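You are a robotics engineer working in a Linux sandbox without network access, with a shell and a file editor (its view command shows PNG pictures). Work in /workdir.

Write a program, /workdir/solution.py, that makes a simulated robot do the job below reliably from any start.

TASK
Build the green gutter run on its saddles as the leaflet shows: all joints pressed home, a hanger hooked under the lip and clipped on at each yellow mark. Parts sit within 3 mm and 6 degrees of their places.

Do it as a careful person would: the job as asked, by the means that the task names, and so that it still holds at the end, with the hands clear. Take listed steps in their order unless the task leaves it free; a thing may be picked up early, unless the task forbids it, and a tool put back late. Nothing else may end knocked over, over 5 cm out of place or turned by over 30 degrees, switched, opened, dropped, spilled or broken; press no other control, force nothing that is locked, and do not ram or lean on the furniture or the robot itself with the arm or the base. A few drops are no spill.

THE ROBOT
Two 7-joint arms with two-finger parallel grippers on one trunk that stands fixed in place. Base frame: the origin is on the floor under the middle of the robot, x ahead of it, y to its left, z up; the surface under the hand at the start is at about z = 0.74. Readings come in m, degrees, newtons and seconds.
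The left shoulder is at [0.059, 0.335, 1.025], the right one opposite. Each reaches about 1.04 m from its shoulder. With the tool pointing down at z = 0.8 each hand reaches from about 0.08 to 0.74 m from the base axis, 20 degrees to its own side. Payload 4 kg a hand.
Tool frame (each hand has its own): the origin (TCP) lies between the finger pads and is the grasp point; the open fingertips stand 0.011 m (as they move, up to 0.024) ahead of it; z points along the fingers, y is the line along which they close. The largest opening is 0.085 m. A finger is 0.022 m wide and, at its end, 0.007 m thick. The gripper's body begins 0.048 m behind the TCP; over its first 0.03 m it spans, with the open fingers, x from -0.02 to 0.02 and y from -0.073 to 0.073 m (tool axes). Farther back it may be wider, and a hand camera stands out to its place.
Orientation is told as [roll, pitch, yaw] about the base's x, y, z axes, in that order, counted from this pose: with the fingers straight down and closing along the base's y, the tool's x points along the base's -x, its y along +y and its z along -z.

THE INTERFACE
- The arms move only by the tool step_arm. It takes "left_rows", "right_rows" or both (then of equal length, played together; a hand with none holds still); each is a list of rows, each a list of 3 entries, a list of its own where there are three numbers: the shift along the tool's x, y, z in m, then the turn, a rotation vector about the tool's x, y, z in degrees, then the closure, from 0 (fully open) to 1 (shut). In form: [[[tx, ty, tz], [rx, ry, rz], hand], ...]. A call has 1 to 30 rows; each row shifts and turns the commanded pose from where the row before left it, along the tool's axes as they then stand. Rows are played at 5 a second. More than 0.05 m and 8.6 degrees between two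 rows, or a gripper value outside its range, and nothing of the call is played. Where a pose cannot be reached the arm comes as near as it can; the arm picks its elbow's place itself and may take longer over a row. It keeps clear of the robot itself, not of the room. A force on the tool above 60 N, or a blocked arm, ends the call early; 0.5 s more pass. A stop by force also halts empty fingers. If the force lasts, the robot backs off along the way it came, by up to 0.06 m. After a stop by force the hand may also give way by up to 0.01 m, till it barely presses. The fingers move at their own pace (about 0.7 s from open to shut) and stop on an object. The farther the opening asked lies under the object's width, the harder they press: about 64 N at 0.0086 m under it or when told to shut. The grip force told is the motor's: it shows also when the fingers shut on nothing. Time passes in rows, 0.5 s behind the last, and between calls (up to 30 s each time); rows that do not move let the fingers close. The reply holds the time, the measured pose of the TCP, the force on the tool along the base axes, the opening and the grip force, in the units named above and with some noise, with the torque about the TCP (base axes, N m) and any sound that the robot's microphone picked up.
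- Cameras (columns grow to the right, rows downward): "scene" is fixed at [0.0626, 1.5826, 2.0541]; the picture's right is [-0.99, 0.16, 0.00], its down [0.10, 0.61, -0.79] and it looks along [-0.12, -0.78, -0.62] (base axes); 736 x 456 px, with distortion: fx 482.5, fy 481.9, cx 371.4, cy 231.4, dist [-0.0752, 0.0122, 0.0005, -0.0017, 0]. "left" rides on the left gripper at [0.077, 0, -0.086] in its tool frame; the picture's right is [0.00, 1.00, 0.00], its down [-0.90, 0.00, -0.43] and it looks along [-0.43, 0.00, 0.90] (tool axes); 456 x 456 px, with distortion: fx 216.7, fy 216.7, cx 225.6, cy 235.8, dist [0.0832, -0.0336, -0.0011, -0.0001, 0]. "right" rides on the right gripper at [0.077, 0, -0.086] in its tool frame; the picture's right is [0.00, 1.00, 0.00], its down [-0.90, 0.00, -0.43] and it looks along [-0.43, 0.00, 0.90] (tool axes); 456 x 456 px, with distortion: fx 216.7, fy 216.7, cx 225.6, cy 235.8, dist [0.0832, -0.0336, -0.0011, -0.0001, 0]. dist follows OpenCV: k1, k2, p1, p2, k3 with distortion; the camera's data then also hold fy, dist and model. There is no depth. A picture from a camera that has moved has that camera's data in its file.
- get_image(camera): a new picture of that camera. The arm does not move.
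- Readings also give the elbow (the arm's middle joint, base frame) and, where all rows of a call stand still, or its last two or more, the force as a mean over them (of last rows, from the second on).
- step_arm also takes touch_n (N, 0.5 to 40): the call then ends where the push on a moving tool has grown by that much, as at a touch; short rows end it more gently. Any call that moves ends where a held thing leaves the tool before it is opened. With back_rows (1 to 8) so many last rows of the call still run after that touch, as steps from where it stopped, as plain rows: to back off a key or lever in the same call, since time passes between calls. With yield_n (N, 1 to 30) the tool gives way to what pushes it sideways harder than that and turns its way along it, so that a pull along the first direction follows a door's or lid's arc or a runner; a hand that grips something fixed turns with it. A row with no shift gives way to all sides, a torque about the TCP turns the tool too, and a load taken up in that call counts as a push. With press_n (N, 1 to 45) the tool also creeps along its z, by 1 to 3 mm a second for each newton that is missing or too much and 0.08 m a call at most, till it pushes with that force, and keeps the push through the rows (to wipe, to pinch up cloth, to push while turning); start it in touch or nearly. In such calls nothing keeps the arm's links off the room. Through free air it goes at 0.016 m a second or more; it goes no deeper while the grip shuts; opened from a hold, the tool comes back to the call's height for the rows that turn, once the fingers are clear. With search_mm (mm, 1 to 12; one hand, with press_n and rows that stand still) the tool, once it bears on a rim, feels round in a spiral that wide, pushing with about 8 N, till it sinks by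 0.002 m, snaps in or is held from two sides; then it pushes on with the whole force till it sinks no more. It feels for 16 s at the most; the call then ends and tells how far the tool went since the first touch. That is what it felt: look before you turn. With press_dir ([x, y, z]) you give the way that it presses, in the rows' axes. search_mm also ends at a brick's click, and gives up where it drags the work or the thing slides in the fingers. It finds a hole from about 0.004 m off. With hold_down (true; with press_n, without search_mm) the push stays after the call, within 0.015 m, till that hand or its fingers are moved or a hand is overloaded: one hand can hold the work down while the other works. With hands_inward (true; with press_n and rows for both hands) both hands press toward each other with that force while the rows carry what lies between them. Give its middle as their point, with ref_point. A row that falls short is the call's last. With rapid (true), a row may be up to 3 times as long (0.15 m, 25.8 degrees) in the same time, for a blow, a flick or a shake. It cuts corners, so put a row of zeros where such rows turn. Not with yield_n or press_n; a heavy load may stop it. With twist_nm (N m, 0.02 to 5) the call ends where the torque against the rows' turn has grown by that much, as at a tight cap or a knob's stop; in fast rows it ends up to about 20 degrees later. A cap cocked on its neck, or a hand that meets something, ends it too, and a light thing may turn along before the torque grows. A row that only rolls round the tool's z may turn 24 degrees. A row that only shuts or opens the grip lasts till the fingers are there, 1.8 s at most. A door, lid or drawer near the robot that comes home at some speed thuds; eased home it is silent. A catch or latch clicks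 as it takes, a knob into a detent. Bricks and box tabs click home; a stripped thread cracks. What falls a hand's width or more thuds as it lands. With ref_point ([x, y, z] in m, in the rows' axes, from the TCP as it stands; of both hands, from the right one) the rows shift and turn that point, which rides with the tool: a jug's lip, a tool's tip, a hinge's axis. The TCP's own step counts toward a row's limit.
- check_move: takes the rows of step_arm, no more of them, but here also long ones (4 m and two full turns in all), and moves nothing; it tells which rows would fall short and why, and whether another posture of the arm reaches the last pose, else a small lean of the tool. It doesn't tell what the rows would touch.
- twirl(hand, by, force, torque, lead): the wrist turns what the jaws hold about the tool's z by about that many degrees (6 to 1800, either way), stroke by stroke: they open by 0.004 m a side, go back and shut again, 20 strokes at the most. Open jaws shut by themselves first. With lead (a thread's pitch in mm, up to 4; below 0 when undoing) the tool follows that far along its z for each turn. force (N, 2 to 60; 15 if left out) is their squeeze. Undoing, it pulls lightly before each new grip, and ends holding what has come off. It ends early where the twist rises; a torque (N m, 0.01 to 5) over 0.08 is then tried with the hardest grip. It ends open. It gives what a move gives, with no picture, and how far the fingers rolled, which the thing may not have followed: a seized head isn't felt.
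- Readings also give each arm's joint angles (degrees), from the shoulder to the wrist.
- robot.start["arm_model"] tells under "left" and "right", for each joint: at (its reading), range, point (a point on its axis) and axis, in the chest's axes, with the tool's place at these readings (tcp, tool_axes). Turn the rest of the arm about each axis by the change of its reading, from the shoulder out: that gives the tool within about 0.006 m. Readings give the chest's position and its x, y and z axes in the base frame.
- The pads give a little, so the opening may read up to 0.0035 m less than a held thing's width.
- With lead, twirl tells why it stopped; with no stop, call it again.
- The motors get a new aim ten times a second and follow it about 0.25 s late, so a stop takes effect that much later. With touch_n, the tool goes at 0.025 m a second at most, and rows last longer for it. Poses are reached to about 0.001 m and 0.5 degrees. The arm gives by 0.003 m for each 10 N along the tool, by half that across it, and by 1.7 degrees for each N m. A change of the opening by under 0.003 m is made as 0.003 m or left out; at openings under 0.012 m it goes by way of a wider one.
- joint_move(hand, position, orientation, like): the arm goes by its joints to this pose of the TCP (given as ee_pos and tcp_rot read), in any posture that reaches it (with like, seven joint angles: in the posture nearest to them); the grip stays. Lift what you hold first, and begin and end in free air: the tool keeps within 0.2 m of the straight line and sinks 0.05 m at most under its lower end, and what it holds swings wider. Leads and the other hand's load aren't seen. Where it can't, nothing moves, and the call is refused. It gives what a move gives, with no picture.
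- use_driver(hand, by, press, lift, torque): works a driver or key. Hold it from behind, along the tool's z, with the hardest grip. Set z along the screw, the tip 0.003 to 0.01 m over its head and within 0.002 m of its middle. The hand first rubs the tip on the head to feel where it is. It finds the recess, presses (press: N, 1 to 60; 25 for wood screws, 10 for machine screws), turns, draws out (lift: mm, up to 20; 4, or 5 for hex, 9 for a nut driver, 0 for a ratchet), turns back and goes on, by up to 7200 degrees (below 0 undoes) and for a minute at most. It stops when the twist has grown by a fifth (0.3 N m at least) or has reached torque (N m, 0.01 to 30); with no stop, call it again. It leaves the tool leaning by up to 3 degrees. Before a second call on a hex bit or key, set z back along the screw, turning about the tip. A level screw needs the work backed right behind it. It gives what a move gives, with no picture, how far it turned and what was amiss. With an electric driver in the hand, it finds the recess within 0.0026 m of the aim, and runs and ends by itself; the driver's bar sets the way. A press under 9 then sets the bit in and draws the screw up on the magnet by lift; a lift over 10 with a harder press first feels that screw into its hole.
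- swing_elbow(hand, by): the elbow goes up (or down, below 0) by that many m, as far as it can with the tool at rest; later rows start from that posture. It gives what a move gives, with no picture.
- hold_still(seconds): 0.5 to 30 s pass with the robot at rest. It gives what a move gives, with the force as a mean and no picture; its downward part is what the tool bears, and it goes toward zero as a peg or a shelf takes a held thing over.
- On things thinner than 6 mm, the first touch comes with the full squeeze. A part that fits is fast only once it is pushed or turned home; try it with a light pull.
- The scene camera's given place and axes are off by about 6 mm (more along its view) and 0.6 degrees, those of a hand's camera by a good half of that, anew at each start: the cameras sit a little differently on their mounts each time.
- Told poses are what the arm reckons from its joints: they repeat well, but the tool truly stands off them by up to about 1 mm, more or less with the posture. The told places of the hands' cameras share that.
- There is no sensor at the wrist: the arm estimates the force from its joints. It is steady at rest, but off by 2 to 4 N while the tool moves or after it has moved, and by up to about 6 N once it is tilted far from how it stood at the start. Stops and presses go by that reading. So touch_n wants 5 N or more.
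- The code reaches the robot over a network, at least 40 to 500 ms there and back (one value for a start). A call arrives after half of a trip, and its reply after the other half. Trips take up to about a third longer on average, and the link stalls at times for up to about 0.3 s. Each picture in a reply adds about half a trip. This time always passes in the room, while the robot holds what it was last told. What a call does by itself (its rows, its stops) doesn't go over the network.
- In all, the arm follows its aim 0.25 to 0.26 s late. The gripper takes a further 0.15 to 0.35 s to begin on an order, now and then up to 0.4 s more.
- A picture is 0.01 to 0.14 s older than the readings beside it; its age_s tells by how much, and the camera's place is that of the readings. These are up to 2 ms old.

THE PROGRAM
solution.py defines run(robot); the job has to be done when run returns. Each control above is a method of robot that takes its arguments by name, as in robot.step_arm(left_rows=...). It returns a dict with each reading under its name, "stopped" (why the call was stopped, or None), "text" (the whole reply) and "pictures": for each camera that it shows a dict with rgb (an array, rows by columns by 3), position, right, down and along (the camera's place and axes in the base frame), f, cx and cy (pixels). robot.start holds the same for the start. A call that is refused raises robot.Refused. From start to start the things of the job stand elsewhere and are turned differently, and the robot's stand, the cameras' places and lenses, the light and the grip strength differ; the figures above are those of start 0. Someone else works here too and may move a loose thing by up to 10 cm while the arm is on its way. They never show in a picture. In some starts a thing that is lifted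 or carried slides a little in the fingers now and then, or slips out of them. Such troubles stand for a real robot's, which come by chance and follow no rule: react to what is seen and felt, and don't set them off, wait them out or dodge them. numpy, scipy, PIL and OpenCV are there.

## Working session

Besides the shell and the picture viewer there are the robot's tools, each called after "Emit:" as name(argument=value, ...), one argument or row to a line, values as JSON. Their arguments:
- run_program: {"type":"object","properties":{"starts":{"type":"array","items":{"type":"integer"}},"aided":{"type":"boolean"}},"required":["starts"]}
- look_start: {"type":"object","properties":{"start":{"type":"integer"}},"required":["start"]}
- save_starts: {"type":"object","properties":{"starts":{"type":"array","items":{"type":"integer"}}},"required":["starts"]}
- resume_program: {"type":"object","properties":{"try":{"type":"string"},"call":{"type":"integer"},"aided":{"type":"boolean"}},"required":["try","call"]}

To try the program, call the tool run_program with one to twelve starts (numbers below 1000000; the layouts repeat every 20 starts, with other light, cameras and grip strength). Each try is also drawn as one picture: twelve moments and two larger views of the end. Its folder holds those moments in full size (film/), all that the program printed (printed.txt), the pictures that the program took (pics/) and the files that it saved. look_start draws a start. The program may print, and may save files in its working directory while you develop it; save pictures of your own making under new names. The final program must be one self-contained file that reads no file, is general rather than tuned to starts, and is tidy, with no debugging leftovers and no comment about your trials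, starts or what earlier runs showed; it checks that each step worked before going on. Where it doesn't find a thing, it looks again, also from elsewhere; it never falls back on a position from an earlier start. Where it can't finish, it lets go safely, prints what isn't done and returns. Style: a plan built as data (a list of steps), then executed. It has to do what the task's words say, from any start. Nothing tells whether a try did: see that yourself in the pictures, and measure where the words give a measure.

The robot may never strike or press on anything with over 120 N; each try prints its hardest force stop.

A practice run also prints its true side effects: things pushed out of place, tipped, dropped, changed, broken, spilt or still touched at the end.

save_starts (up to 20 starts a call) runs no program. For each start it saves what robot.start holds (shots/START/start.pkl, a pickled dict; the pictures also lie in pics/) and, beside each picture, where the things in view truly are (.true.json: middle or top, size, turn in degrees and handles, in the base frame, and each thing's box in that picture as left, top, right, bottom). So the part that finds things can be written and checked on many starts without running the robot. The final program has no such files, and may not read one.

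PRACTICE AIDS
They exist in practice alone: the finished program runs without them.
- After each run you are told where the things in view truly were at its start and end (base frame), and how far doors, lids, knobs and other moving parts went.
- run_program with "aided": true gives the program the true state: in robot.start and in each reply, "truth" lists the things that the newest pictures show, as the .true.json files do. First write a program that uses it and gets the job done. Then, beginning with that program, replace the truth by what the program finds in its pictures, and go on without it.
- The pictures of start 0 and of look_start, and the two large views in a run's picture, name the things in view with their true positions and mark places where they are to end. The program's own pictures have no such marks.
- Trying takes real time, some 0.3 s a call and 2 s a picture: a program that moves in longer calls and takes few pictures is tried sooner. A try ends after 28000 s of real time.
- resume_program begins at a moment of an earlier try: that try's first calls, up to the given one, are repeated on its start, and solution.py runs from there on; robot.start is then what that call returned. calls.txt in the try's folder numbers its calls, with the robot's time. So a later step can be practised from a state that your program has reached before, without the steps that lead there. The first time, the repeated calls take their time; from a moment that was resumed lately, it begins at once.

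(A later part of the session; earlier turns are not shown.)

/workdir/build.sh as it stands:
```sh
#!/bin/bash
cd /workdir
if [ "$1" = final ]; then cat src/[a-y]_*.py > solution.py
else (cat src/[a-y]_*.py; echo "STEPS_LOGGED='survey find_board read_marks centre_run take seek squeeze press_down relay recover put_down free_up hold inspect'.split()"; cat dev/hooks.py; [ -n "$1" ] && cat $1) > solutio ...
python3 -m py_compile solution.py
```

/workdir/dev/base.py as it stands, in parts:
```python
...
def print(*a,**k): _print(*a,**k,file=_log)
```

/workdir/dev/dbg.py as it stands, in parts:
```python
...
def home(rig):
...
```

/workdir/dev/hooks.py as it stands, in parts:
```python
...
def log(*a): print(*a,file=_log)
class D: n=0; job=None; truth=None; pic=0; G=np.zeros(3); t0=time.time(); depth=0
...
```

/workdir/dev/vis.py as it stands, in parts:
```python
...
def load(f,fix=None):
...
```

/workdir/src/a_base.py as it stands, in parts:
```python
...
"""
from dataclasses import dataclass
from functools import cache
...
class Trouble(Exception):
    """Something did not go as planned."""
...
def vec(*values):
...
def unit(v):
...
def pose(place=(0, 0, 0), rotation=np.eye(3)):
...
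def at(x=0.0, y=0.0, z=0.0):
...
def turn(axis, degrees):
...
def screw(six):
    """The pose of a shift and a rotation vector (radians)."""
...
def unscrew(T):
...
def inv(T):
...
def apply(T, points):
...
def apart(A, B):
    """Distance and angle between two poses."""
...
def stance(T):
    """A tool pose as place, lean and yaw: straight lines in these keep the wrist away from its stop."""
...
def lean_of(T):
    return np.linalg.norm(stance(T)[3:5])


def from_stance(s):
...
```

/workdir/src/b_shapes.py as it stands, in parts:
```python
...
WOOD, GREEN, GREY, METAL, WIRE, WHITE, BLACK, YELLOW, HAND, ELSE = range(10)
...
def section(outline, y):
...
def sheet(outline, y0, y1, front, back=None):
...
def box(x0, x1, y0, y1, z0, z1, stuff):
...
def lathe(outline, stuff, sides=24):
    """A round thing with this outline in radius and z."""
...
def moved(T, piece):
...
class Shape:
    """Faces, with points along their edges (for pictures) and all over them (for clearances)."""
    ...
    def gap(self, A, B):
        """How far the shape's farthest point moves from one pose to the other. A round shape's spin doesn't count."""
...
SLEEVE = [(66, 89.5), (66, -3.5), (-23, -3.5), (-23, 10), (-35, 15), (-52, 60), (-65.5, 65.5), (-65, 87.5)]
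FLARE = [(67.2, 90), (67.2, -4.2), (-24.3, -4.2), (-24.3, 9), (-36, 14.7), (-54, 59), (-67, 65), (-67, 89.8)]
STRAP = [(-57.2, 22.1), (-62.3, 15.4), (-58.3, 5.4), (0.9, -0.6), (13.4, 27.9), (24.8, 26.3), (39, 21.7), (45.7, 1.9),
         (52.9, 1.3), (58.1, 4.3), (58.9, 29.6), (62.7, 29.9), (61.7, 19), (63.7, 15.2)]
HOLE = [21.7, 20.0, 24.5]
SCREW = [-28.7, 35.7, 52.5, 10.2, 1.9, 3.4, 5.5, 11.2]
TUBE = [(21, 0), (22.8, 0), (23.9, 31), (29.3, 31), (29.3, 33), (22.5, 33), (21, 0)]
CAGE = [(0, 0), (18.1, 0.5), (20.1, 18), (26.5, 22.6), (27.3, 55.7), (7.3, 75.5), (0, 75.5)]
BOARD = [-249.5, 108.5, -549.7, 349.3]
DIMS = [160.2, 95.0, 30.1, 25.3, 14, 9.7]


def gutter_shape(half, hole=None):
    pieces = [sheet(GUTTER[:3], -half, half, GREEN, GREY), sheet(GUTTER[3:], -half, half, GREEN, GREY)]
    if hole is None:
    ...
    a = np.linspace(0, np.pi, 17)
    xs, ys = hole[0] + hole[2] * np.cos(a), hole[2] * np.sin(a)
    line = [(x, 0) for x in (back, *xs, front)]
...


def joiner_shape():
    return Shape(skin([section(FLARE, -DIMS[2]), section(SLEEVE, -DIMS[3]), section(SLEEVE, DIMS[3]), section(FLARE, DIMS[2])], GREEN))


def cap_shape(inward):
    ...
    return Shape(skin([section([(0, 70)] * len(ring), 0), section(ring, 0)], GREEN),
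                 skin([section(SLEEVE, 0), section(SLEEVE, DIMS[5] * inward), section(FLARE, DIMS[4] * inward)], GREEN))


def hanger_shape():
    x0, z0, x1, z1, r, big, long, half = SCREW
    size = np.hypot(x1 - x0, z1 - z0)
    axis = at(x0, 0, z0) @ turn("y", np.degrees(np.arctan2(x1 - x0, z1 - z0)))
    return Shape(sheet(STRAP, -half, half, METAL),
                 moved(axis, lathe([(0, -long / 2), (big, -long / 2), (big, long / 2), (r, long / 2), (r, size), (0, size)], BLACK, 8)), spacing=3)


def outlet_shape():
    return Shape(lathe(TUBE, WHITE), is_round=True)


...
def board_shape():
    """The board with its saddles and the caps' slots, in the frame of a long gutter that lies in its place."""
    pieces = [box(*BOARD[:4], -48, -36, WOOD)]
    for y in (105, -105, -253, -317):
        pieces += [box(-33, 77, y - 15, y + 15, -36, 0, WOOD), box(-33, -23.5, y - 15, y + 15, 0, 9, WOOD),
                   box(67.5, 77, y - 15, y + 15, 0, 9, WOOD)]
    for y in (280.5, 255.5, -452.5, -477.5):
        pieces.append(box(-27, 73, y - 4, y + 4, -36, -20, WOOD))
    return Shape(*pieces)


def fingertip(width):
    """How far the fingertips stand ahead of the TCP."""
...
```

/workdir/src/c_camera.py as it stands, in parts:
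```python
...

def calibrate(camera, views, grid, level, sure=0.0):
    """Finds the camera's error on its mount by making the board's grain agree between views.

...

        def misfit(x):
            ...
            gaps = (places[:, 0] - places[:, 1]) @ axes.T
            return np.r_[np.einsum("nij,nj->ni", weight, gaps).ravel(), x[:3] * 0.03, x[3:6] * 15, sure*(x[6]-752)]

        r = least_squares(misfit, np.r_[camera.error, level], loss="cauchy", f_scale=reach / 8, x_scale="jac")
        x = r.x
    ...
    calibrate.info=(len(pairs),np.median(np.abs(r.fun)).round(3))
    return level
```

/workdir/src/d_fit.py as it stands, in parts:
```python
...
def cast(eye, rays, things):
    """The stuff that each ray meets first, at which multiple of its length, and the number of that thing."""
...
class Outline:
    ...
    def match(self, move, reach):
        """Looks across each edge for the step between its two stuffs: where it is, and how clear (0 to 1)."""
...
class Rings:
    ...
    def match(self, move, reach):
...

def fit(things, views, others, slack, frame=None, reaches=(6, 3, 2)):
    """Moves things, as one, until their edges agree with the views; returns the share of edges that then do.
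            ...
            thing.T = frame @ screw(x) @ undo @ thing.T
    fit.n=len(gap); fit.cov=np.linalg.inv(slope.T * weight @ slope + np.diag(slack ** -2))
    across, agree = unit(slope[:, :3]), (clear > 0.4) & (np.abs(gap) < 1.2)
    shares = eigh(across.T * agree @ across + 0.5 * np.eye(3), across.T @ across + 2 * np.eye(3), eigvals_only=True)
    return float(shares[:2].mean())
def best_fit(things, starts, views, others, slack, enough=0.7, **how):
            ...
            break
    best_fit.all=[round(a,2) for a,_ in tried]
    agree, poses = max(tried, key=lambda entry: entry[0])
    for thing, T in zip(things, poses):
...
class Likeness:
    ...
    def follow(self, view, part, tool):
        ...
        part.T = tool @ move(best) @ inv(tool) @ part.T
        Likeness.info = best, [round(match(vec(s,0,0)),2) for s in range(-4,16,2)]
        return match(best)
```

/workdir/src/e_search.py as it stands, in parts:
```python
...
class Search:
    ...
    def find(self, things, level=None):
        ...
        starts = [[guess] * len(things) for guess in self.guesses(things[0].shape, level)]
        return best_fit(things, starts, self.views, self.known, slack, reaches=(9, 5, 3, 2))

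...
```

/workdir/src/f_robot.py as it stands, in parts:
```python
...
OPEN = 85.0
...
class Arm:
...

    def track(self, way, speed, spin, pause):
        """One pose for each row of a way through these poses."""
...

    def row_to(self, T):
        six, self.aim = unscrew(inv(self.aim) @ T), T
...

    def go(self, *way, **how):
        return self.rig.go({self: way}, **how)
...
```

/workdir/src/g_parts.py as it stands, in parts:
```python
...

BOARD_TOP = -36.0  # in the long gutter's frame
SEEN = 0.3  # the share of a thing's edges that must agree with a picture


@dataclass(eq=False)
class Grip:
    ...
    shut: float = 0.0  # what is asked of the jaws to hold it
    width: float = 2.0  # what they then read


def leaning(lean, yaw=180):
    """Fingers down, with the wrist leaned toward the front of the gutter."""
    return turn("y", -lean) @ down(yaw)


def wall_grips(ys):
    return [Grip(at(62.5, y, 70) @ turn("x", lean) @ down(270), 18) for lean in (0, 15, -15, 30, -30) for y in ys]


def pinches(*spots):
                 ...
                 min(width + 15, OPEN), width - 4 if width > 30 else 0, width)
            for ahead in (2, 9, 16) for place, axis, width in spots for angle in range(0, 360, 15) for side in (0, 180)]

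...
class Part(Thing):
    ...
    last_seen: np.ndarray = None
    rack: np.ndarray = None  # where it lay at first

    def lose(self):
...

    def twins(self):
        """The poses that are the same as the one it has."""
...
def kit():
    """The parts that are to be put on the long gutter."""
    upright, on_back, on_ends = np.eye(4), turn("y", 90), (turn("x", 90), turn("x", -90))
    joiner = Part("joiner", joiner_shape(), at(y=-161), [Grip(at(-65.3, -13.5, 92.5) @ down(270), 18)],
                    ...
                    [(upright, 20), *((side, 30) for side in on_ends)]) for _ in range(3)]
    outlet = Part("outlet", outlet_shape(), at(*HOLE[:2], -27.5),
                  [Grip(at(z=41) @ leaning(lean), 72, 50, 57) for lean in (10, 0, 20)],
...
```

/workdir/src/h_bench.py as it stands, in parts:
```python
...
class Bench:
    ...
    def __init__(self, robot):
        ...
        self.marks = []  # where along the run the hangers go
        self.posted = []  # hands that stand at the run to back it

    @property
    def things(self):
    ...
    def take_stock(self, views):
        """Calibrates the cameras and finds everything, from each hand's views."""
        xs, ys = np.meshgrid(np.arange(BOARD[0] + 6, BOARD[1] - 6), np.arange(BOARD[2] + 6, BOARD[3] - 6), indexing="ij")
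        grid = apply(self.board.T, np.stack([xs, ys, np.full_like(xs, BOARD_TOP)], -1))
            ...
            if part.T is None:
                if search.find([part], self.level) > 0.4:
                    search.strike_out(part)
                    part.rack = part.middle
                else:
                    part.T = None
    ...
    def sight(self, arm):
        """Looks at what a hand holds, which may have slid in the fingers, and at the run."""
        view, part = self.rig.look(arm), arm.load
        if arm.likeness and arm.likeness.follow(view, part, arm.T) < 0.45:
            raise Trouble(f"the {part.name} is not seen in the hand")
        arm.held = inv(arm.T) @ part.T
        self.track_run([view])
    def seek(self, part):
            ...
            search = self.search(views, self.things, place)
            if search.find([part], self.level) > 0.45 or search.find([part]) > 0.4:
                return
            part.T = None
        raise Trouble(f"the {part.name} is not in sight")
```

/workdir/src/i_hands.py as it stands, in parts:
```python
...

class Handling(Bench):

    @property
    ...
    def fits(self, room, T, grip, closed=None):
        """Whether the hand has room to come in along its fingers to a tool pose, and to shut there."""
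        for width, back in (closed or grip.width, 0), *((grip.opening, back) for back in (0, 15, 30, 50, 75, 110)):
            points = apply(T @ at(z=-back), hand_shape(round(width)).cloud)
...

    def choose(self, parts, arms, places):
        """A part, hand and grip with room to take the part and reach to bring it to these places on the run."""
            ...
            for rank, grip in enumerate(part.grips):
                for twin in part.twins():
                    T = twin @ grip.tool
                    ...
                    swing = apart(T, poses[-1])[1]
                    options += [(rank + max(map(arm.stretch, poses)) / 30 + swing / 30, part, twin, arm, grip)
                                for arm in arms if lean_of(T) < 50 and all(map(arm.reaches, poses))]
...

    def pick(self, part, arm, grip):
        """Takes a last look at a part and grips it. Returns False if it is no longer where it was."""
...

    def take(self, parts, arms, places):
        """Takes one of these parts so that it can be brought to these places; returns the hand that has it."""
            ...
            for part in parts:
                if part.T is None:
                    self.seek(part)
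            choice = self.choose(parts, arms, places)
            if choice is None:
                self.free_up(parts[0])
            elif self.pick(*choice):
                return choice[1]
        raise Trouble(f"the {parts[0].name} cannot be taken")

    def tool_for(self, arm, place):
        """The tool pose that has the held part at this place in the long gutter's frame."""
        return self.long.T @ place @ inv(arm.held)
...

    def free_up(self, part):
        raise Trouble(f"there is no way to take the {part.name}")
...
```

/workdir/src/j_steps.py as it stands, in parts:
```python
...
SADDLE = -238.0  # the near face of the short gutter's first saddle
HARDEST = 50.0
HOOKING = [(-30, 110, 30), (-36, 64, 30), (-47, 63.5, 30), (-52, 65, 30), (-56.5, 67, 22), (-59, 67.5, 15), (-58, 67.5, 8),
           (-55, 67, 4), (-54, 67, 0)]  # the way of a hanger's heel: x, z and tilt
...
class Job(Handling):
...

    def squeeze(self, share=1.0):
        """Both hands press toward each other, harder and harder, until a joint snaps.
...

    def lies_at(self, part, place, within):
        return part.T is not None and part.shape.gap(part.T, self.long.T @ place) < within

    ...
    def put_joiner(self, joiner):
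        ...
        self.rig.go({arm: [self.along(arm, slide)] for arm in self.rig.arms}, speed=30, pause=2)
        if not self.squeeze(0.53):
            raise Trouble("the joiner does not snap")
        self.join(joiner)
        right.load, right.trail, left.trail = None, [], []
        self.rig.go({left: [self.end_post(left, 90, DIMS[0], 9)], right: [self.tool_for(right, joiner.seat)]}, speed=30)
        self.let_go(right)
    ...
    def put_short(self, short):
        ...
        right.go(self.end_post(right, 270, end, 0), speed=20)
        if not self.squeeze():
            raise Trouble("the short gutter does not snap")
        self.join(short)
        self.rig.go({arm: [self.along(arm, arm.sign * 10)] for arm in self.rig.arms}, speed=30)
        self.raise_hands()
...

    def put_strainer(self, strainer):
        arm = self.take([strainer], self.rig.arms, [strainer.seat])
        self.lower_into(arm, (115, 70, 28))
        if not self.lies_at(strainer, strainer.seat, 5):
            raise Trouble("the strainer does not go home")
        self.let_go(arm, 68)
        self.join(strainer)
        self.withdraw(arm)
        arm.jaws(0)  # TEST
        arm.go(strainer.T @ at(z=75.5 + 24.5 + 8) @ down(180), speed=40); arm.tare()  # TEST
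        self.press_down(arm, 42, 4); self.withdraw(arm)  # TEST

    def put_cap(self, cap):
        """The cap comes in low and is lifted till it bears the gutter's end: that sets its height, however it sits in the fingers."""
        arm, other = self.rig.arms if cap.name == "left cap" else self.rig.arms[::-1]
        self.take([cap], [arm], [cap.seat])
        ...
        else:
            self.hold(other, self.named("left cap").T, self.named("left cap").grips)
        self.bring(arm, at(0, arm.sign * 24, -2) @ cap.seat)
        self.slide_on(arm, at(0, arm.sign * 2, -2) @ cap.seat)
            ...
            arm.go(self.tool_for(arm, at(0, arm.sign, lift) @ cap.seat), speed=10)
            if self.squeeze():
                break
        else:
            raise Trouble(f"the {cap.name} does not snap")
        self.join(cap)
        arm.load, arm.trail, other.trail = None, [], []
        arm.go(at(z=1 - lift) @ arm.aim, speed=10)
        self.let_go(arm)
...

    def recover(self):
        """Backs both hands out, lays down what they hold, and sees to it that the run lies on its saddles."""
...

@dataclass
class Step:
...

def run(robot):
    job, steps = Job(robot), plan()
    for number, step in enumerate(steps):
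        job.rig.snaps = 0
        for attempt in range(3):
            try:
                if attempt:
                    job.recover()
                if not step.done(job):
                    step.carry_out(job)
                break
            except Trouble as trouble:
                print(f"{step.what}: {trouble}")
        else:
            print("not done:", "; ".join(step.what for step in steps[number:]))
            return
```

```bash
cd /workdir && cat > dev/ed.py <<'E'
def sub(f,a,b,n=1):
    f='/workdir/'+f; s=open(f).read(); assert s.count(a)>=1,(f,a); assert n==0 or s.count(a)==1,('many',f,a); open(f,'w').write(s.replace(a,b))
def between(f,a,z,b):
    "replace from a up to (not including) z"
    f='/workdir/'+f; s=open(f).read(); i=s.index(a); j=s.index(z,i+1) if z else len(s); open(f,'w').write(s[:i]+b+s[j:])
E
cp -r src dev/src_049 && python3 - <<'E'
exec(open('/workdir/dev/ed.py').read())
sub('src/a_base.py',"    return np.linalg.norm(stance(T)[3:5])","    return np.degrees(np.arccos(np.clip(-T[2, 2], -1, 1)))")
f='src/b_shapes.py'
between(f,"HOLE = [","def gutter_shape",'''TUBE = [(21, 0), (22.8, 0), (23.9, 31), (29.3, 31), (29.3, 33), (22.5, 33), (21, 0)]
CAGE = [(0, 0), (18.1, 0.5), (20.1, 18), (26.5, 22.6), (27.3, 55.7), (7.3, 75.5), (0, 75.5)]
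LONG, SHORT, JOINER = 160.2, 95.0, 30.1  # half their lengths
HOLE, HOLE_RADIUS = (21.7, 20.0), 24.5
BOARD_X, BOARD_Y, BOARD_TOP = (-249.5, 108.5), (-549.7, 349.3), -36.0  # in the long gutter's frame


''')
sub(f,"hole[0] + hole[2] * np.cos(a), hole[2] * np.sin(a)","hole[0] + HOLE_RADIUS * np.cos(a), HOLE_RADIUS * np.sin(a)")
sub(f,"section(FLARE, -DIMS[2]), section(SLEEVE, -DIMS[3]), section(SLEEVE, DIMS[3]), section(FLARE, DIMS[2])","section(FLARE, -JOINER), section(SLEEVE, -25.3), section(SLEEVE, 25.3), section(FLARE, JOINER)")
sub(f,"DIMS[5] * inward","9.7 * inward"); sub(f,"DIMS[4] * inward","14 * inward")
between(f,"def hanger_shape","def outlet_shape",'''def hanger_shape():
    bolt = lathe([(0, -2.75), (3.4, -2.75), (3.4, 2.75), (1.9, 2.75), (1.9, 85), (0, 85)], BLACK, 8)
    return Shape(sheet(STRAP, -11.2, 11.2, METAL), moved(at(-28.7, 0, 35.7) @ turn("y", 107.4), bolt), spacing=3)


''')
sub(f,"box(*BOARD[:4], -48, -36, WOOD)","box(*BOARD_X, *BOARD_Y, BOARD_TOP - 12, BOARD_TOP, WOOD)")
sub(f,"y + 15, -36, 0, WOOD","y + 15, BOARD_TOP, 0, WOOD"); sub(f,"y + 4, -36, -20, WOOD","y + 4, BOARD_TOP, -20, WOOD")
f='src/c_camera.py'
sub(f,"grid, level, sure=0.0):","grid, level):"); sub(f,", sure*(x[6]-752)]","]")
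between(f,"        r = least_squares","    return level",'''        x = least_squares(misfit, np.r_[camera.error, level], loss="cauchy", f_scale=reach / 8, x_scale="jac").x
        camera.error, level = x[:6], x[6]
''')
f='src/d_fit.py'
sub(f,"frame=None, reaches=(6, 3, 2)):","frame=None, reaches=(6, 3, 2), doubt=0):")
sub(f,"""    slack tells how far they may be from where they were thought to be: along and about the frame's axes.\"\"\"""","""    slack tells how far they may be from where they were thought to be: along and about the frame's axes.
    doubt is a number of edge points that count as disagreeing, so that a few good ones prove nothing.\"\"\"""")
sub(f,"    fit.n=len(gap); fit.cov=np.linalg.inv(slope.T * weight @ slope + np.diag(slack ** -2))\n","    fit.n = len(gap)  # DEV\n")
sub(f,"across.T @ across + 2 * np.eye(3)","across.T @ across + (2 + doubt) * np.eye(3)")
sub(f,"    best_fit.all=[round(a,2) for a,_ in tried]\n","    best_fit.all = [round(a, 2) for a, _ in tried]  # DEV\n")
sub(f,"        Likeness.info = best, [round(match(vec(s,0,0)),2) for s in range(-4,16,2)]\n","        Likeness.info = best, 0  # DEV\n")
sub(f,"> 0.22]\n\n\n\n","> 0.22]\n\n\n")
sub('src/e_search.py',"reaches=(9, 5, 3, 2))","reaches=(9, 5, 3, 2), doubt=6)")
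f='src/f_robot.py'
sub(f,'''    def track(self, way''','''    def can_pass(self, *way):
        """Asks the robot whether the arm could go through these poses."""
        corners = [stance(T) for T in (self.aim, *way)]
        poses = [from_stance(s) for a, b in zip(corners, corners[1:]) for s in np.linspace(a, b, 6)[1:]]
        rows = [self.row(A, B) for A, B in zip([self.aim, *poses], poses)]
        try:
            return "every row is in reach" in self.rig.robot.check_move(**{f"{self.side}_rows": rows})["text"]
        except self.rig.robot.Refused:
            return False

    def track(self, way''')
between(f,"    def row_to","    def go(self, *way",'''    def row(self, A, B):
        six = unscrew(inv(A) @ B)
        return [(six[:3] / 1000).tolist(), np.degrees(six[3:]).tolist(), self.closure]

    def row_to(self, T):
        last, self.aim = self.aim, T
        return self.row(last, T)

''')
f='src/g_parts.py'
sub(f,"BOARD_TOP = -36.0  # in the long gutter's frame\n","")
sub(f,"DIMS[1]","SHORT"); sub(f,"HOLE[:2]","HOLE",0)
sub(f,"for ahead in (2, 9, 16)","for ahead in (2, 10, 17, 23, 28)")
sub(f,"upright, on_back, on_ends = np.eye(4), turn(\"y\", 90),","upright, on_back, on_ends = np.eye(4), turn(\"z\", 90) @ turn(\"y\", 90),")
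sub(f,"    rack: np.ndarray = None  # where it lay at first\n","")
f='src/h_bench.py'
sub(f,"DIMS[0]","LONG"); sub(f,"                    part.rack = part.middle\n","")
sub(f,"np.arange(BOARD[0] + 6, BOARD[1] - 6), np.arange(BOARD[2] + 6, BOARD[3] - 6)","*(np.arange(low + 6, high - 6) for low, high in (BOARD_X, BOARD_Y))")
sub(f,"        self.posted = []  # hands that stand at the run to back it\n","        self.posted = []  # hands that stand at the run to back it\n        self.misses = []  # tool poses at which a grip has failed\n")
between(f,"        view, part = self.rig.look(arm), arm.load","        arm.held = inv",'''        view, part, before = self.rig.look(arm), arm.load, arm.load.T
        if arm.likeness and arm.likeness.follow(view, part, arm.T) < 0.45:
            part.T = before
            if not part.shape.is_round:  # a round part centres itself in its hole
                raise Trouble(f"the {part.name} is not seen in the hand")
''')
sub(f,"if search.find([part], self.level) > 0.4:","if search.find([part], self.level) > FOUND:")
sub(f,'''            if search.find([part], self.level) > 0.45 or search.find([part]) > 0.4:
                return
            part.T = None
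''','''            tried = [(search.find([part], self.level) + 0.05, part.T)]
            if tried[0][0] < 0.6:
                tried.append((search.find([part]), part.T))
            agree, part.T = max(tried, key=lambda entry: entry[0])
            if agree > FOUND and all(np.linalg.norm(part.middle - other.middle) > 12 for other in self.without(part)
                                     if other.name == part.name):
                return
            part.T = None
''')
sub('src/g_parts.py',"must agree with a picture\n","must agree with a picture\nFOUND = 0.36  # the same, where nothing else tells that it is there\n")
f='src/i_hands.py'
sub(f,"(0, 15, 30, 50, 75, 110))","(0, 15, 30, 50, 75, 110, 160))")
sub(f,'''    def choose(self''','''    def shun(self, T):
        """A cost that keeps a grip that has failed from being tried again at once."""
        return 40 * sum(far < 10 and angle < 20 for far, angle in (apart(T, miss) for miss in self.misses))

    def choose(self''')
sub(f,"swing / 30, part","swing / 30 + self.shun(T), part")
between(f,"    def pick(self","    def take(self",'''    def look_again(self, part, arm, grip):
        """Brings the hand over a part for a last look. Returns False if the part is no longer where it was."""
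        arm.jaws(OPEN)
        normal = part.T[:3, 1] * -np.sign(part.shape.middle[1])
        if part.slot is not None and abs(normal[2]) < 0.5:  # from above, a standing cap is seen only edge on
            self.travel(arm, self.viewpoint(arm, part.middle, (-30 * normal[1], 30 * normal[0], 180), 190))
        else:
            self.travel(arm, self.above(part.T @ grip.tool))
        before = part.T
        if fit([part], [self.rig.look(arm)], self.things, vec(4, 4, 0.3, 0.3, 0.3, 4), reaches=(9, 5, 3, 2)) < SEEN:
            part.T = before
            self.misses.append(part.T @ grip.tool)
            part.lose()
            return False
        if part.shape.is_round:
            part.T = spun_like(part.T, before)
        return part.shape.gap(before, part.T) < 5

    def pick(self, part, arm, grip):
        """Grips a part. Returns False if it is no longer where it was."""
        if not self.look_again(part, arm, grip):
            return False
        T = part.T @ grip.tool
        if apart(arm.T, T)[1] > 8:
            self.travel(arm, self.above(T))
        arm.jaws(grip.opening)
        arm.settle(T @ at(z=-42), speed=80)
        blocked = arm.go(T, touch_n=14, may_stop=True)
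        if not blocked:
            arm.jaws(grip.shut)
        if blocked or abs(arm.width - grip.width) > 3.5:
            arm.jaws(grip.opening)
            self.misses.append(T)
            part.lose()
            raise Trouble(f"the fingers missed the {part.name}")
        off = unscrew(inv(arm.T) @ T) * (1, 0, 1, 0, 1, 0)  # the pads centre the part and turn it square to them
        arm.load, arm.grip, arm.held, arm.likeness = part, grip, screw(off) @ inv(grip.tool), None
        part.T, arm.trail = arm.T @ arm.held, []
        self.draw_out(arm)
        return True

    def draw_out(self, arm):
        """Slides a part that has just been gripped out from under whatever overhangs it."""
        others = self.without(arm.load) if arm.load.slot is None else self.without(arm.load, self.board)
        room, points = Room(others), apply(arm.T, arm.bulk[::2])

        def scrape(shift):
            path = np.r_[np.linspace((0, 0, 6), (*shift, 6), 4), np.linspace((*shift, 6), (*shift, 140), 12)]
            return sum(room.touches(points + step, 2) for step in path) + np.linalg.norm(shift) / 5

        if scrape((0, 0)) > 12:
            shifts = [far * vec(np.cos(a), np.sin(a)) for far in (0, 20, 45, 80) for a in np.arange(8 if far else 1) * np.pi / 4]
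            arm.go(at(z=6) @ arm.aim, at(*min(shifts, key=scrape), 6) @ arm.aim, speed=40)
            arm.trail = []

    def memorise(self, arm):
        """Notes how the held part looks in the hand, from the least height at which nothing hides it."""
        eye, others = apply(arm.T, EYE), self.without(arm.load)
        rays = apply(arm.load.T, arm.load.shape.cloud[::5]) - eye
        lift = next((z for z in range(0, 120, 10) if np.mean(cast(eye + (0, 0, z), rays, others)[1] < 0.95) < 0.1), 120)
        if lift:
            arm.go(at(z=lift + 5) @ arm.aim, speed=100)
            arm.trail = []
        arm.likeness = Likeness(self.rig.look(arm), arm.load)

''')
between(f,"            elif self.pick(*choice):","        raise Trouble(f\"the {parts[0]",'''            elif self.pick(*choice):
                part, arm, _ = choice
                if part.slot is None:  # a cap in the hand is seen only edge on
                    self.memorise(arm)
                return arm
''')
between(f,"    def free_up",None,'''    # ---- laying down and turning over

    def free_spots(self, part):
        """The roomiest places on the board's front strip."""
        points = np.concatenate([apply(inv(self.board.T) @ thing.T, thing.shape.cloud) for thing in self.without(part)])
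        spots = np.array([(x, y) for x in (-165, -150, -180) for y in range(-480, 290, 15)], float)
        room = cKDTree(points[points[:, 2] > BOARD_TOP + 3, :2]).query(spots)[0].clip(None, 90)
        far = np.abs(spots - (-165, apply(inv(self.board.T), part.middle)[1])) @ (0.7, 0.04)
        chosen = []
        for spot in spots[np.argsort(far - room)]:
            if len(chosen) < 7 and all(np.linalg.norm(spot - other) > 40 for other in chosen):
                chosen.append(spot)
        return chosen

    def restings(self, part, tool):
        """The ways to hold a part so that it falls into one of its rests when let go, each as a cost and an orientation.

        tool is the tool's pose in the part's frame. The orientation is None for a cap's slot."""
        for rank, (rest, basin) in enumerate(part.rests):
            lean, axis = lean_of(rest @ tool), unit(np.cross((0, 0, -1), (rest @ tool)[:3, 2]))
            for tilt in {max(lean - most, 0) for most in (45, STEEPEST)}:
                for heading in (0, 30, -30, 60, -60, 90, -90, 135, -135, 180) if tilt <= basin else ():
                    cost = 150 * rank + 1.5 * tilt + (lean - tilt) / 2 + abs(heading) / 5
                    if part.slot is None or rank:
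                        yield cost, turn("z", heading) @ screw(np.r_[0, 0, 0, -np.radians(tilt) * axis]) @ rest
                    elif heading == 0:
                        yield cost, None

    def landing(self, part, arm, grip, orientation, spots, room):
        """The tool pose with which a hand can lay a part down in this orientation, if there is one."""
        if orientation is None:
            places = [self.board.T @ part.slot]
        else:
            middle, low = apply(orientation, part.shape.middle), apply(orientation, part.shape.cloud)[:, 2].min()
            places = [self.board.T @ at(*(spot - middle[:2]), BOARD_TOP - low) @ orientation for spot in spots]
        for place in places:
            T, points = place @ grip.tool, apply(place, part.shape.cloud[::3])
            if (arm.reaches(T) and arm.reaches(T @ at(z=-70)) and arm.reaches(at(z=60) @ T)
                    and (orientation is None or not room.touches(points + (0, 0, 13), 12)) and self.fits(room, T, grip)):
                return T
        return None

    def set_down(self, arm, T):
        """Lowers the held part till the board bears it, feeling for the gap of a slot, and lets go."""
        part = arm.load
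        self.travel(arm, at(z=24) @ T)
        for shift in (0, 2, -2, 4, -4, 0):
            arm.settle(at(0, shift, 24) @ T, speed=40)
            arm.go(at(0, shift, -2) @ T, touch_n=7, may_stop=True)
            if arm.T[2, 3] < T[2, 3] + 9:
                break
        arm.go(arm.T, speed=20)
        self.let_go(arm)
        part.lose()
        self.withdraw(arm, 90)

    def put_down(self, arm):
        """Lays down what a hand holds, as well as its grip allows."""
        part, spots, room = arm.load, self.free_spots(arm.load), Room(self.without(arm.load))
        grip = Grip(inv(arm.held), arm.grip.opening, arm.grip.shut, arm.grip.width)
        as_held = inv(self.board.T) @ pose(rotation=part.T[:3, :3])
        for _, orientation in [*sorted(self.restings(part, grip.tool), key=lambda entry: entry[0]), (0, as_held)]:
            T = self.landing(part, arm, grip, orientation, spots, room)
            if T is not None:
                return self.set_down(arm, T)
        raise Trouble(f"there is no room to lay down the {part.name}")

    def relay(self, part):
        """Takes a part any way it can be taken and lays it down in a better way. Returns False if there is none."""
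        room, whole_room, spots = Room(self.without(part)), Room(self.things), self.free_spots(part)
        options = [(cost + lean_of(T) / 2 + grip.weakness(part.shape) + self.shun(T), twin, grip, orientation)
                   for grip in part.pinches for twin in part.twins(45) for T in [twin @ grip.tool]
                   if lean_of(T) <= STEEPEST and grip.weakness(part.shape) < 90
                   for cost, orientation in self.restings(part, grip.tool)]
        free = {}
        for _, twin, grip, orientation in sorted(options, key=lambda option: option[0]):
            T, key = twin @ grip.tool, (id(twin), grip)
            for arm in sorted(self.rig.arms, key=lambda arm: -arm.sign * T[1, 3]):
                if not (arm.reaches(T) and arm.reaches(T @ at(z=-70))):
                    continue
                if key not in free:
                    free[key] = self.fits(whole_room, T, grip, grip.width + 8)
                landing = self.landing(part, arm, grip, orientation, spots, room) if free[key] else None
                if landing is not None and arm.can_pass(at(z=120) @ T, T, at(z=60) @ T, at(z=60) @ landing, landing):
                    part.T = twin
                    if self.pick(part, arm, grip):
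                        self.set_down(arm, landing @ inv(grip.tool) @ inv(arm.held))
                    return True
        return False

    def free_up(self, part):
        """Lays a part so that it can be taken, or else moves a neighbour out of the way."""
        near = sorted((other for other in self.loose if other.T is not None),
                      key=lambda other: np.linalg.norm(other.middle - part.middle))
        for other in near[:3]:
            if self.relay(other):
                if other.T is None:
                    self.seek(other)
                return
        raise Trouble(f"there is no way to take the {part.name}")
''')
sub(f,"class Handling(Bench):\n","STEEPEST = 60  # the most that a hand leans to turn a part over\n\n\nclass Handling(Bench):\n")
sub(f,"for twin in part.twins():","for twin in part.twins(15):")
sub(f,"for grip in part.pinches for twin in part.twins(45) for T","for twin in part.twins(45) for grip in part.pinches for T")
f='src/g_parts.py'
between(f,"    def twins","def kit",'''    def twins(self, step):
        """The poses that are the same as the one it has: a round part's spins, in these steps."""
        return [self.T @ turn("z", spin) for spin in range(0, 360, step if self.shape.is_round else 360)]


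''')
sub(f,'''  # what they then read
''','''  # what they then read

    @cache
    def weakness(self, shape):
        """A cost that grows as the pads cover less of a part, and as the part's weight pulls farther from them."""
        x, y, z = apply(inv(self.tool), shape.cloud).T
        tip = fingertip(self.width)
        covered = (np.abs(x) < 11) & (z < tip) & (z > tip - 38) & (np.abs(np.abs(y) - self.width / 2) < 3)
        lever = np.linalg.norm(apply(inv(self.tool), shape.middle)[[0, 2]])
        return 400 / max(covered.sum(), 1) + lever / 4
''')
f='src/j_steps.py'
sub(f,"DIMS[0]","LONG",0); sub(f,"DIMS[1]","SHORT",0); sub(f,"DIMS[2]","JOINER",0)
between(f,"    def squeeze","    def lies_at",'''    def squeeze(self, part, share=1.0):
        """Both hands press toward each other, harder and harder, until a part snaps home. Returns whether it did.

        With a share under 1, the right hand takes only that much of the push and a saddle the rest."""
        span = self.left.T[1, 3] - self.right.T[1, 3]
        try:
            for want in np.arange(5, HARDEST + 12, 4.0).clip(None, HARDEST):
                if self.rig.snaps or self.left.T[1, 3] - self.right.T[1, 3] < span - 22:
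                    break
                pushes = vec(*(arm.sign * arm.force @ self.long.T[:3, 1] for arm in self.rig.arms))
                steps = (0.7 * (want * vec(1, share) - (pushes if share < 1 else pushes.mean()))).clip(-3, 4)
                if self.rig.go({arm: [self.along(arm, -arm.sign * step)] for arm, step in zip(self.rig.arms, steps)},
                               speed=15, pause=2, may_stop=True):
                    break
        finally:
            if self.rig.snaps:
                self.join(part)
            self.rig.go({arm: [arm.T] for arm in self.rig.arms}, speed=40, pause=2, may_stop=True)
        return part in self.run

    def press_down(self, arm, most, step=4.0):
        """Presses straight down until a snap or this force."""
        for _ in range(int(45 / step)):
            if self.rig.snaps or arm.force[2] > most or arm.go(at(z=-step) @ arm.aim, speed=25, may_stop=True):
                break
        arm.go(arm.T, speed=40, may_stop=True)
        return self.rig.snaps > 0

    def join(self, part):
        """Counts a part as fixed to the run."""
        part.T = self.long.T @ part.seat
        self.run.append(part)
        for arm in self.rig.arms:
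            arm.load, arm.trail = None, []

''')
sub(f,'''        if not self.squeeze(0.53):
            raise Trouble("the joiner does not snap")
        self.join(joiner)
        right.load, right.trail, left.trail = None, [], []
''','''        if not self.squeeze(joiner, 0.53):
            raise Trouble("the joiner does not snap")
''')
sub(f,'''        if not self.squeeze():
            raise Trouble("the short gutter does not snap")
        self.join(short)
''','''        if not self.squeeze(short):
            raise Trouble("the short gutter does not snap")
''')
between(f,"    def put_strainer","    def put_cap",'''    def put_strainer(self, strainer):
        if strainer.T is None:
            self.seek(strainer)
        if not self.lies_at(strainer, strainer.seat, 4):
            arm = self.take([strainer], self.rig.arms, [strainer.seat])
            self.lower_into(arm, (115, 70, 28))
            self.let_go(arm, 68)
            self.withdraw(arm)
            agree = fit([strainer], [self.rig.look(arm)], self.things, vec(2, 2, 5, 4, 4, 0.1))
            if agree < SEEN or not self.lies_at(strainer, strainer.seat, 5):
                strainer.lose()
                raise Trouble("the strainer is not seen in the outlet")
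        self.join(strainer)

''')
sub(f,'''            self.hold(other, self.named("left cap").T, self.named("left cap").grips)
''','''            grips = [Grip(at(15, -1, z) @ leaning(lean), 20) for z in (70, 76, 82) for lean in (0, 10, 20)]
            self.hold(other, self.named("left cap").T, grips)
''')
sub(f,"            if self.squeeze():\n                break\n","            if self.squeeze(cap):\n                break\n")
sub(f,"        self.join(cap)\n        arm.load, arm.trail, other.trail = None, [], []\n","")
sub(f,"for attempt in range(3):","for attempt in range(5):")
E
sed -i 's/DIMS\[0\]/LONG/g; s/DIMS\[1\]/SHORT/g' dev/lib.py dev/resurvey.py
cat >> dev/hooks.py <<'E'

# state for resumed runs
def _save(job,name):
    pickle.dump(dict(G=D.G,things=[t.T for t in (job.board,job.long,*job.parts)],seats=[p.seat for p in job.parts],run=[job.parts.index(p) for p in job.run[1:]],home=job.home,marks=job.marks,
        cams=[(a.camera.error,a.camera.wood) for a in job.rig.arms],closure=[a.closure for a in job.rig.arms],aims=[a.aim for a in job.rig.arms]),open(name,'wb'))
def _load(job,name):
    d=pickle.load(open(name,'rb')); D.G=d['G']
    for t,T in zip((job.board,job.long,*job.parts),d['things']): t.T=T
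    for p,s in zip(job.parts,d['seats']): p.seat=s
    job.run+=[job.parts[i] for i in d['run']]; job.home=d['home']; job.marks=d['marks']
    for a,c,cl,aim in zip(job.rig.arms,d['cams'],d['closure'],d['aims']): a.camera.error,a.camera.wood=c; a.closure=cl; a.aim=aim
_carry=Step.carry_out
def carry_out(self,job):
    if job.home is not None: _save(job,f's{D.n:03d}.pkl')
    log(f'=== {self.what} (state {D.n})'); return _carry(self,job)
Step.carry_out=carry_out
_can=Arm.can_pass
def can_pass(self,*way):
    r=_can(self,*way); D.n+=1; log(f'#{D.n} can_pass',self.side,r,stance(way[1])-np.r_[D.G,0,0,0],stance(way[-1])-np.r_[D.G,0,0,0]); return r
Arm.can_pass=can_pass
E
sed -i "s/put_down free_up hold inspect/put_down free_up hold inspect set_down/" build.sh; ./build.sh && grep -n "DIMS\|BOARD\[" src/*.py; python3 - <<'E'
import numpy as np
print(np.degrees(np.arctan2(52.5+28.7,10.2-35.7)),np.hypot(52.5+28.7,10.2-35.7))
E
```

```text
107.43434389326227 85.10987016791884
```

```bash
cd /workdir && python3 - <<'E'
exec(open('/workdir/dev/ed.py').read())
f='src/j_steps.py'
sub(f,'''        return part.T is not None and part.shape.gap(part.T, self.long.T @ place) < within''','''        if part.T is None:
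            self.seek(part)
        return part.shape.gap(part.T, self.long.T @ place) < within''')
sub(f,'''        if strainer.T is None:
            self.seek(strainer)
''','')
between(f,"    def recover","@dataclass",'''    def stand_clear(self):
        """Backs both hands out and lays down what they hold."""
        for arm in sorted(self.rig.arms, key=lambda arm: bool(arm.load)):
            if not arm.load and arm.width < 10:
                arm.jaws(18)
            arm.retrace()
        if self.home is not None:
            self.raise_hands()
        for arm in self.rig.arms:
            if arm.load:
                self.put_down(arm)
            arm.jaws(OPEN)

    def recover(self):
        """Makes ready for another attempt: the hands empty, the run on its saddles."""
        self.stand_clear()
        if self.home is not None:
            self.centre_run(8)


''')
between(f,"def run(robot)",None,'''def run(robot):
    job, steps = Job(robot), plan()
    for number, step in enumerate(steps):
        job.rig.snaps = 0
        for attempt in range(ATTEMPTS):
            try:
                if attempt:
                    job.recover()
                if not step.done(job):
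                    step.carry_out(job)
                break
            except (Trouble, robot.Refused) as trouble:
                print(f"{step.what}: {trouble}")
        else:
            with suppress(Trouble, robot.Refused):
                job.stand_clear()
            print("not done:", "; ".join(step.what for step in steps[number:]))
            return
''')
sub(f,"HARDEST = 50.0\n","HARDEST = 50.0  # the most that a joint is pressed with\nATTEMPTS = 5  # at each step\n")
sub('src/a_base.py',"from dataclasses","from contextlib import suppress\nfrom dataclasses")
f='src/i_hands.py'
sub(f,'''        raise Trouble(f"there is no room to lay down the {part.name}")
''','''        return self.set_down(arm, at(z=-Relief(self.without(part)).room(apply(arm.T, arm.bulk))) @ arm.T)
''')
E
./build.sh
```

```text
(no output)
```

Emit:
run_program(
  starts=[22,24],
  aided=true,
)

```text
start 22: the program ran to its end; ended at 610 s after 397 calls; force stops 0; side effects: none; picture: runs/051_start22/film.png
truly, at the start (base frame, m): long green gutter middle [0.67, 0.05, 0.833], turned -90.0 degrees; hidden hanger middle [0.507, 0.04, 0.773], turned -90.0 degrees; hidden hanger middle [0.507, -0.035, 0.773], turned -90.0 degrees; hidden hanger middle [0.507, -0.11, 0.773], turned -90.0 degrees; wire leaf strainer middle [0.482, 0.338, 0.789], turned -93.0 degrees; green slip joiner middle [0.507, -0.206, 0.799], turned 0.0 degrees; short green gutter middle [0.507, -0.38, 0.797], turned 0.0 degrees; green left-hand end cap middle [0.672, 0.318, 0.8], turned -180.0 degrees; green right-hand end cap middle [0.672, -0.415, 0.8], turned 0.0 degrees; drop outlet middle [0.58, 0.152, 0.768], turned 6.0 degrees; gutter kit board middle [0.6, -0.05, 0.768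], turned -90.0 degrees
truly, at the end (base frame, m): long green gutter middle [0.671, 0.049, 0.833], turned -90.0 degrees; hidden hanger middle [0.674, -0.216, 0.87], turned -90.0 degrees; hidden hanger middle [0.674, -0.024, 0.871], turned -90.0 degrees; hidden hanger middle [0.674, 0.162, 0.871], turned -90.0 degrees; wire leaf strainer middle [0.693, 0.069, 0.81], turned -99.0 degrees; green slip joiner middle [0.671, -0.112, 0.831], turned 0.0 degrees; short green gutter middle [0.671, -0.209, 0.833], turned 0.0 degrees; green left-hand end cap middle [0.671, 0.204, 0.831], turned 180.0 degrees; green right-hand end cap middle [0.671, -0.299, 0.831], turned 0.0 degrees; drop outlet middle [0.693, 0.069, 0.777], turned 21.0 degrees; clip middle [0.737, 0.162, 0.872], turned to -3.9 degrees (shut -6.0, open 25.0); clip middle [0.737, -0.216, 0.871], turned to -1.5 degrees (shut -6.0, open 25.0); clip middle [0.737, -0.024, 0.872], turned to -3.9 degrees (shut -6.0, open 25.0); gutter kit board middle [0.6, -0.05, 0.768], turned -90.0 degrees; orange crew t-shirt middle [0.933, -0.352, 0.784], its own corners (two of the hem, then the upper outer ends) [[1.027, -0.344, 0.743], [0.923, -0.371, 0.742], [1.014, -0.223, 0.752], [1.002, -0.412, 0.741]], the middle of its top edge [0.823, -0.32, 0.744], 12% lying open; gutter leaflet middle [1.001, 0.057, 0.873], turned -111.0 degrees
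truly, parts that move: clip turns from -6 (shut) to 25 (open) degrees: -6 at the start, -6 to -6 on the way, -6 at the end; clip turns from -6 (shut) to 25 (open) degrees: -6 at the start, -6 to -6 on the way, -6 at the end; clip turns from -6 (shut) to 25 (open) degrees: -6 at the start, -6 to -6 on the way, -6 at the end; clip turns from -6 (shut) to 25 (open) degrees: -6 at the start, -6 to 2.5 on the way, -1.5 at the end; clip turns from -6 (shut) to 25 (open) degrees: -6 at the start, -6 to -6 on the way, -6 at the end; clip turns from -6 (shut) to 25 (open) degrees: -6 at the start, -6 to -6 on the way, -6 at the end; clip turns from -6 (shut) to 25 (open) degrees: -6 at the start, -6 to -6 on the way, -6 at the end; clip turns from -6 (shut) to 25 (open) degrees: -6 at the start, -6 to -6 on the way, -6 at the end
press the outlet into its hole: the outlet does not go in

start 24: the program ran to its end; ended at 581 s after 341 calls; force stops 0; side effects: none; picture: runs/051_start24/film.png
truly, at the start (base frame, m): long green gutter middle [0.62, 0.1, 0.833], turned -90.0 degrees; hidden hanger middle [0.457, 0.09, 0.773], turned -90.0 degrees; hidden hanger middle [0.457, 0.015, 0.773], turned -90.0 degrees; hidden hanger middle [0.457, -0.06, 0.773], turned -90.0 degrees; wire leaf strainer middle [0.628, 0.438, 0.789], turned 115.0 degrees; green slip joiner middle [0.457, -0.156, 0.799], turned 0.0 degrees; short green gutter middle [0.457, -0.33, 0.797], turned 0.0 degrees; green left-hand end cap middle [0.622, 0.368, 0.8], turned -180.0 degrees; green right-hand end cap middle [0.622, -0.365, 0.8], turned 0.0 degrees; drop outlet middle [0.481, 0.173, 0.768], turned 11.0 degrees; gutter kit board middle [0.55, 0.0, 0.768], turned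 -90.0 degrees
truly, at the end (base frame, m): long green gutter middle [0.621, 0.101, 0.833], turned -90.0 degrees; hidden hanger middle [0.624, -0.164, 0.87], turned -90.0 degrees; hidden hanger middle [0.624, 0.211, 0.871], turned -90.0 degrees; hidden hanger middle [0.624, 0.025, 0.871], turned -90.0 degrees; wire leaf strainer middle [0.642, 0.12, 0.81], turned 143.0 degrees; green slip joiner middle [0.621, -0.06, 0.831], turned 0.0 degrees; short green gutter middle [0.621, -0.156, 0.833], turned 0.0 degrees; green left-hand end cap middle [0.621, 0.257, 0.831], turned 180.0 degrees; green right-hand end cap middle [0.621, -0.247, 0.831], turned 0.0 degrees; drop outlet middle [0.643, 0.121, 0.777], turned 9.0 degrees; clip middle [0.688, 0.211, 0.872], turned to -3.9 degrees (shut -6.0, open 25.0); clip middle [0.688, -0.164, 0.871], turned to -1.9 degrees (shut -6.0, open 25.0); clip middle [0.688, 0.025, 0.872], turned to -3.9 degrees (shut -6.0, open 25.0); gutter kit board middle [0.55, 0.0, 0.768], turned -90.0 degrees; orange crew t-shirt middle [0.883, -0.302, 0.784], its own corners (two of the hem, then the upper outer ends) [[0.977, -0.294, 0.743], [0.873, -0.321, 0.742], [0.964, -0.173, 0.752], [0.952, -0.362, 0.741]], the middle of its top edge [0.773, -0.27, 0.744], 12% lying open; gutter leaflet middle [0.949, 0.145, 0.873], turned -107.0 degrees
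truly, parts that move: clip turns from -6 (shut) to 25 (open) degrees: -6 at the start, -6 to 2.6 on the way, -1.9 at the end; clip turns from -6 (shut) to 25 (open) degrees: -6 at the start, -6 to -6 on the way, -6 at the end; clip turns from -6 (shut) to 25 (open) degrees: -6 at the start, -6 to -6 on the way, -6 at the end; clip turns from -6 (shut) to 25 (open) degrees: -6 at the start, -6 to -6 on the way, -6 at the end; clip turns from -6 (shut) to 25 (open) degrees: -6 at the start, -6 to -6 on the way, -6 at the end; clip turns from -6 (shut) to 25 (open) degrees: -6 at the start, -6 to -6 on the way, -6 at the end; clip turns from -6 (shut) to 25 (open) degrees: -6 at the start, -6 to -6 on the way, -6 at the end; clip turns from -6 (shut) to 25 (open) degrees: -6 at the start, -6 to -6 on the way, -6 at the end
```

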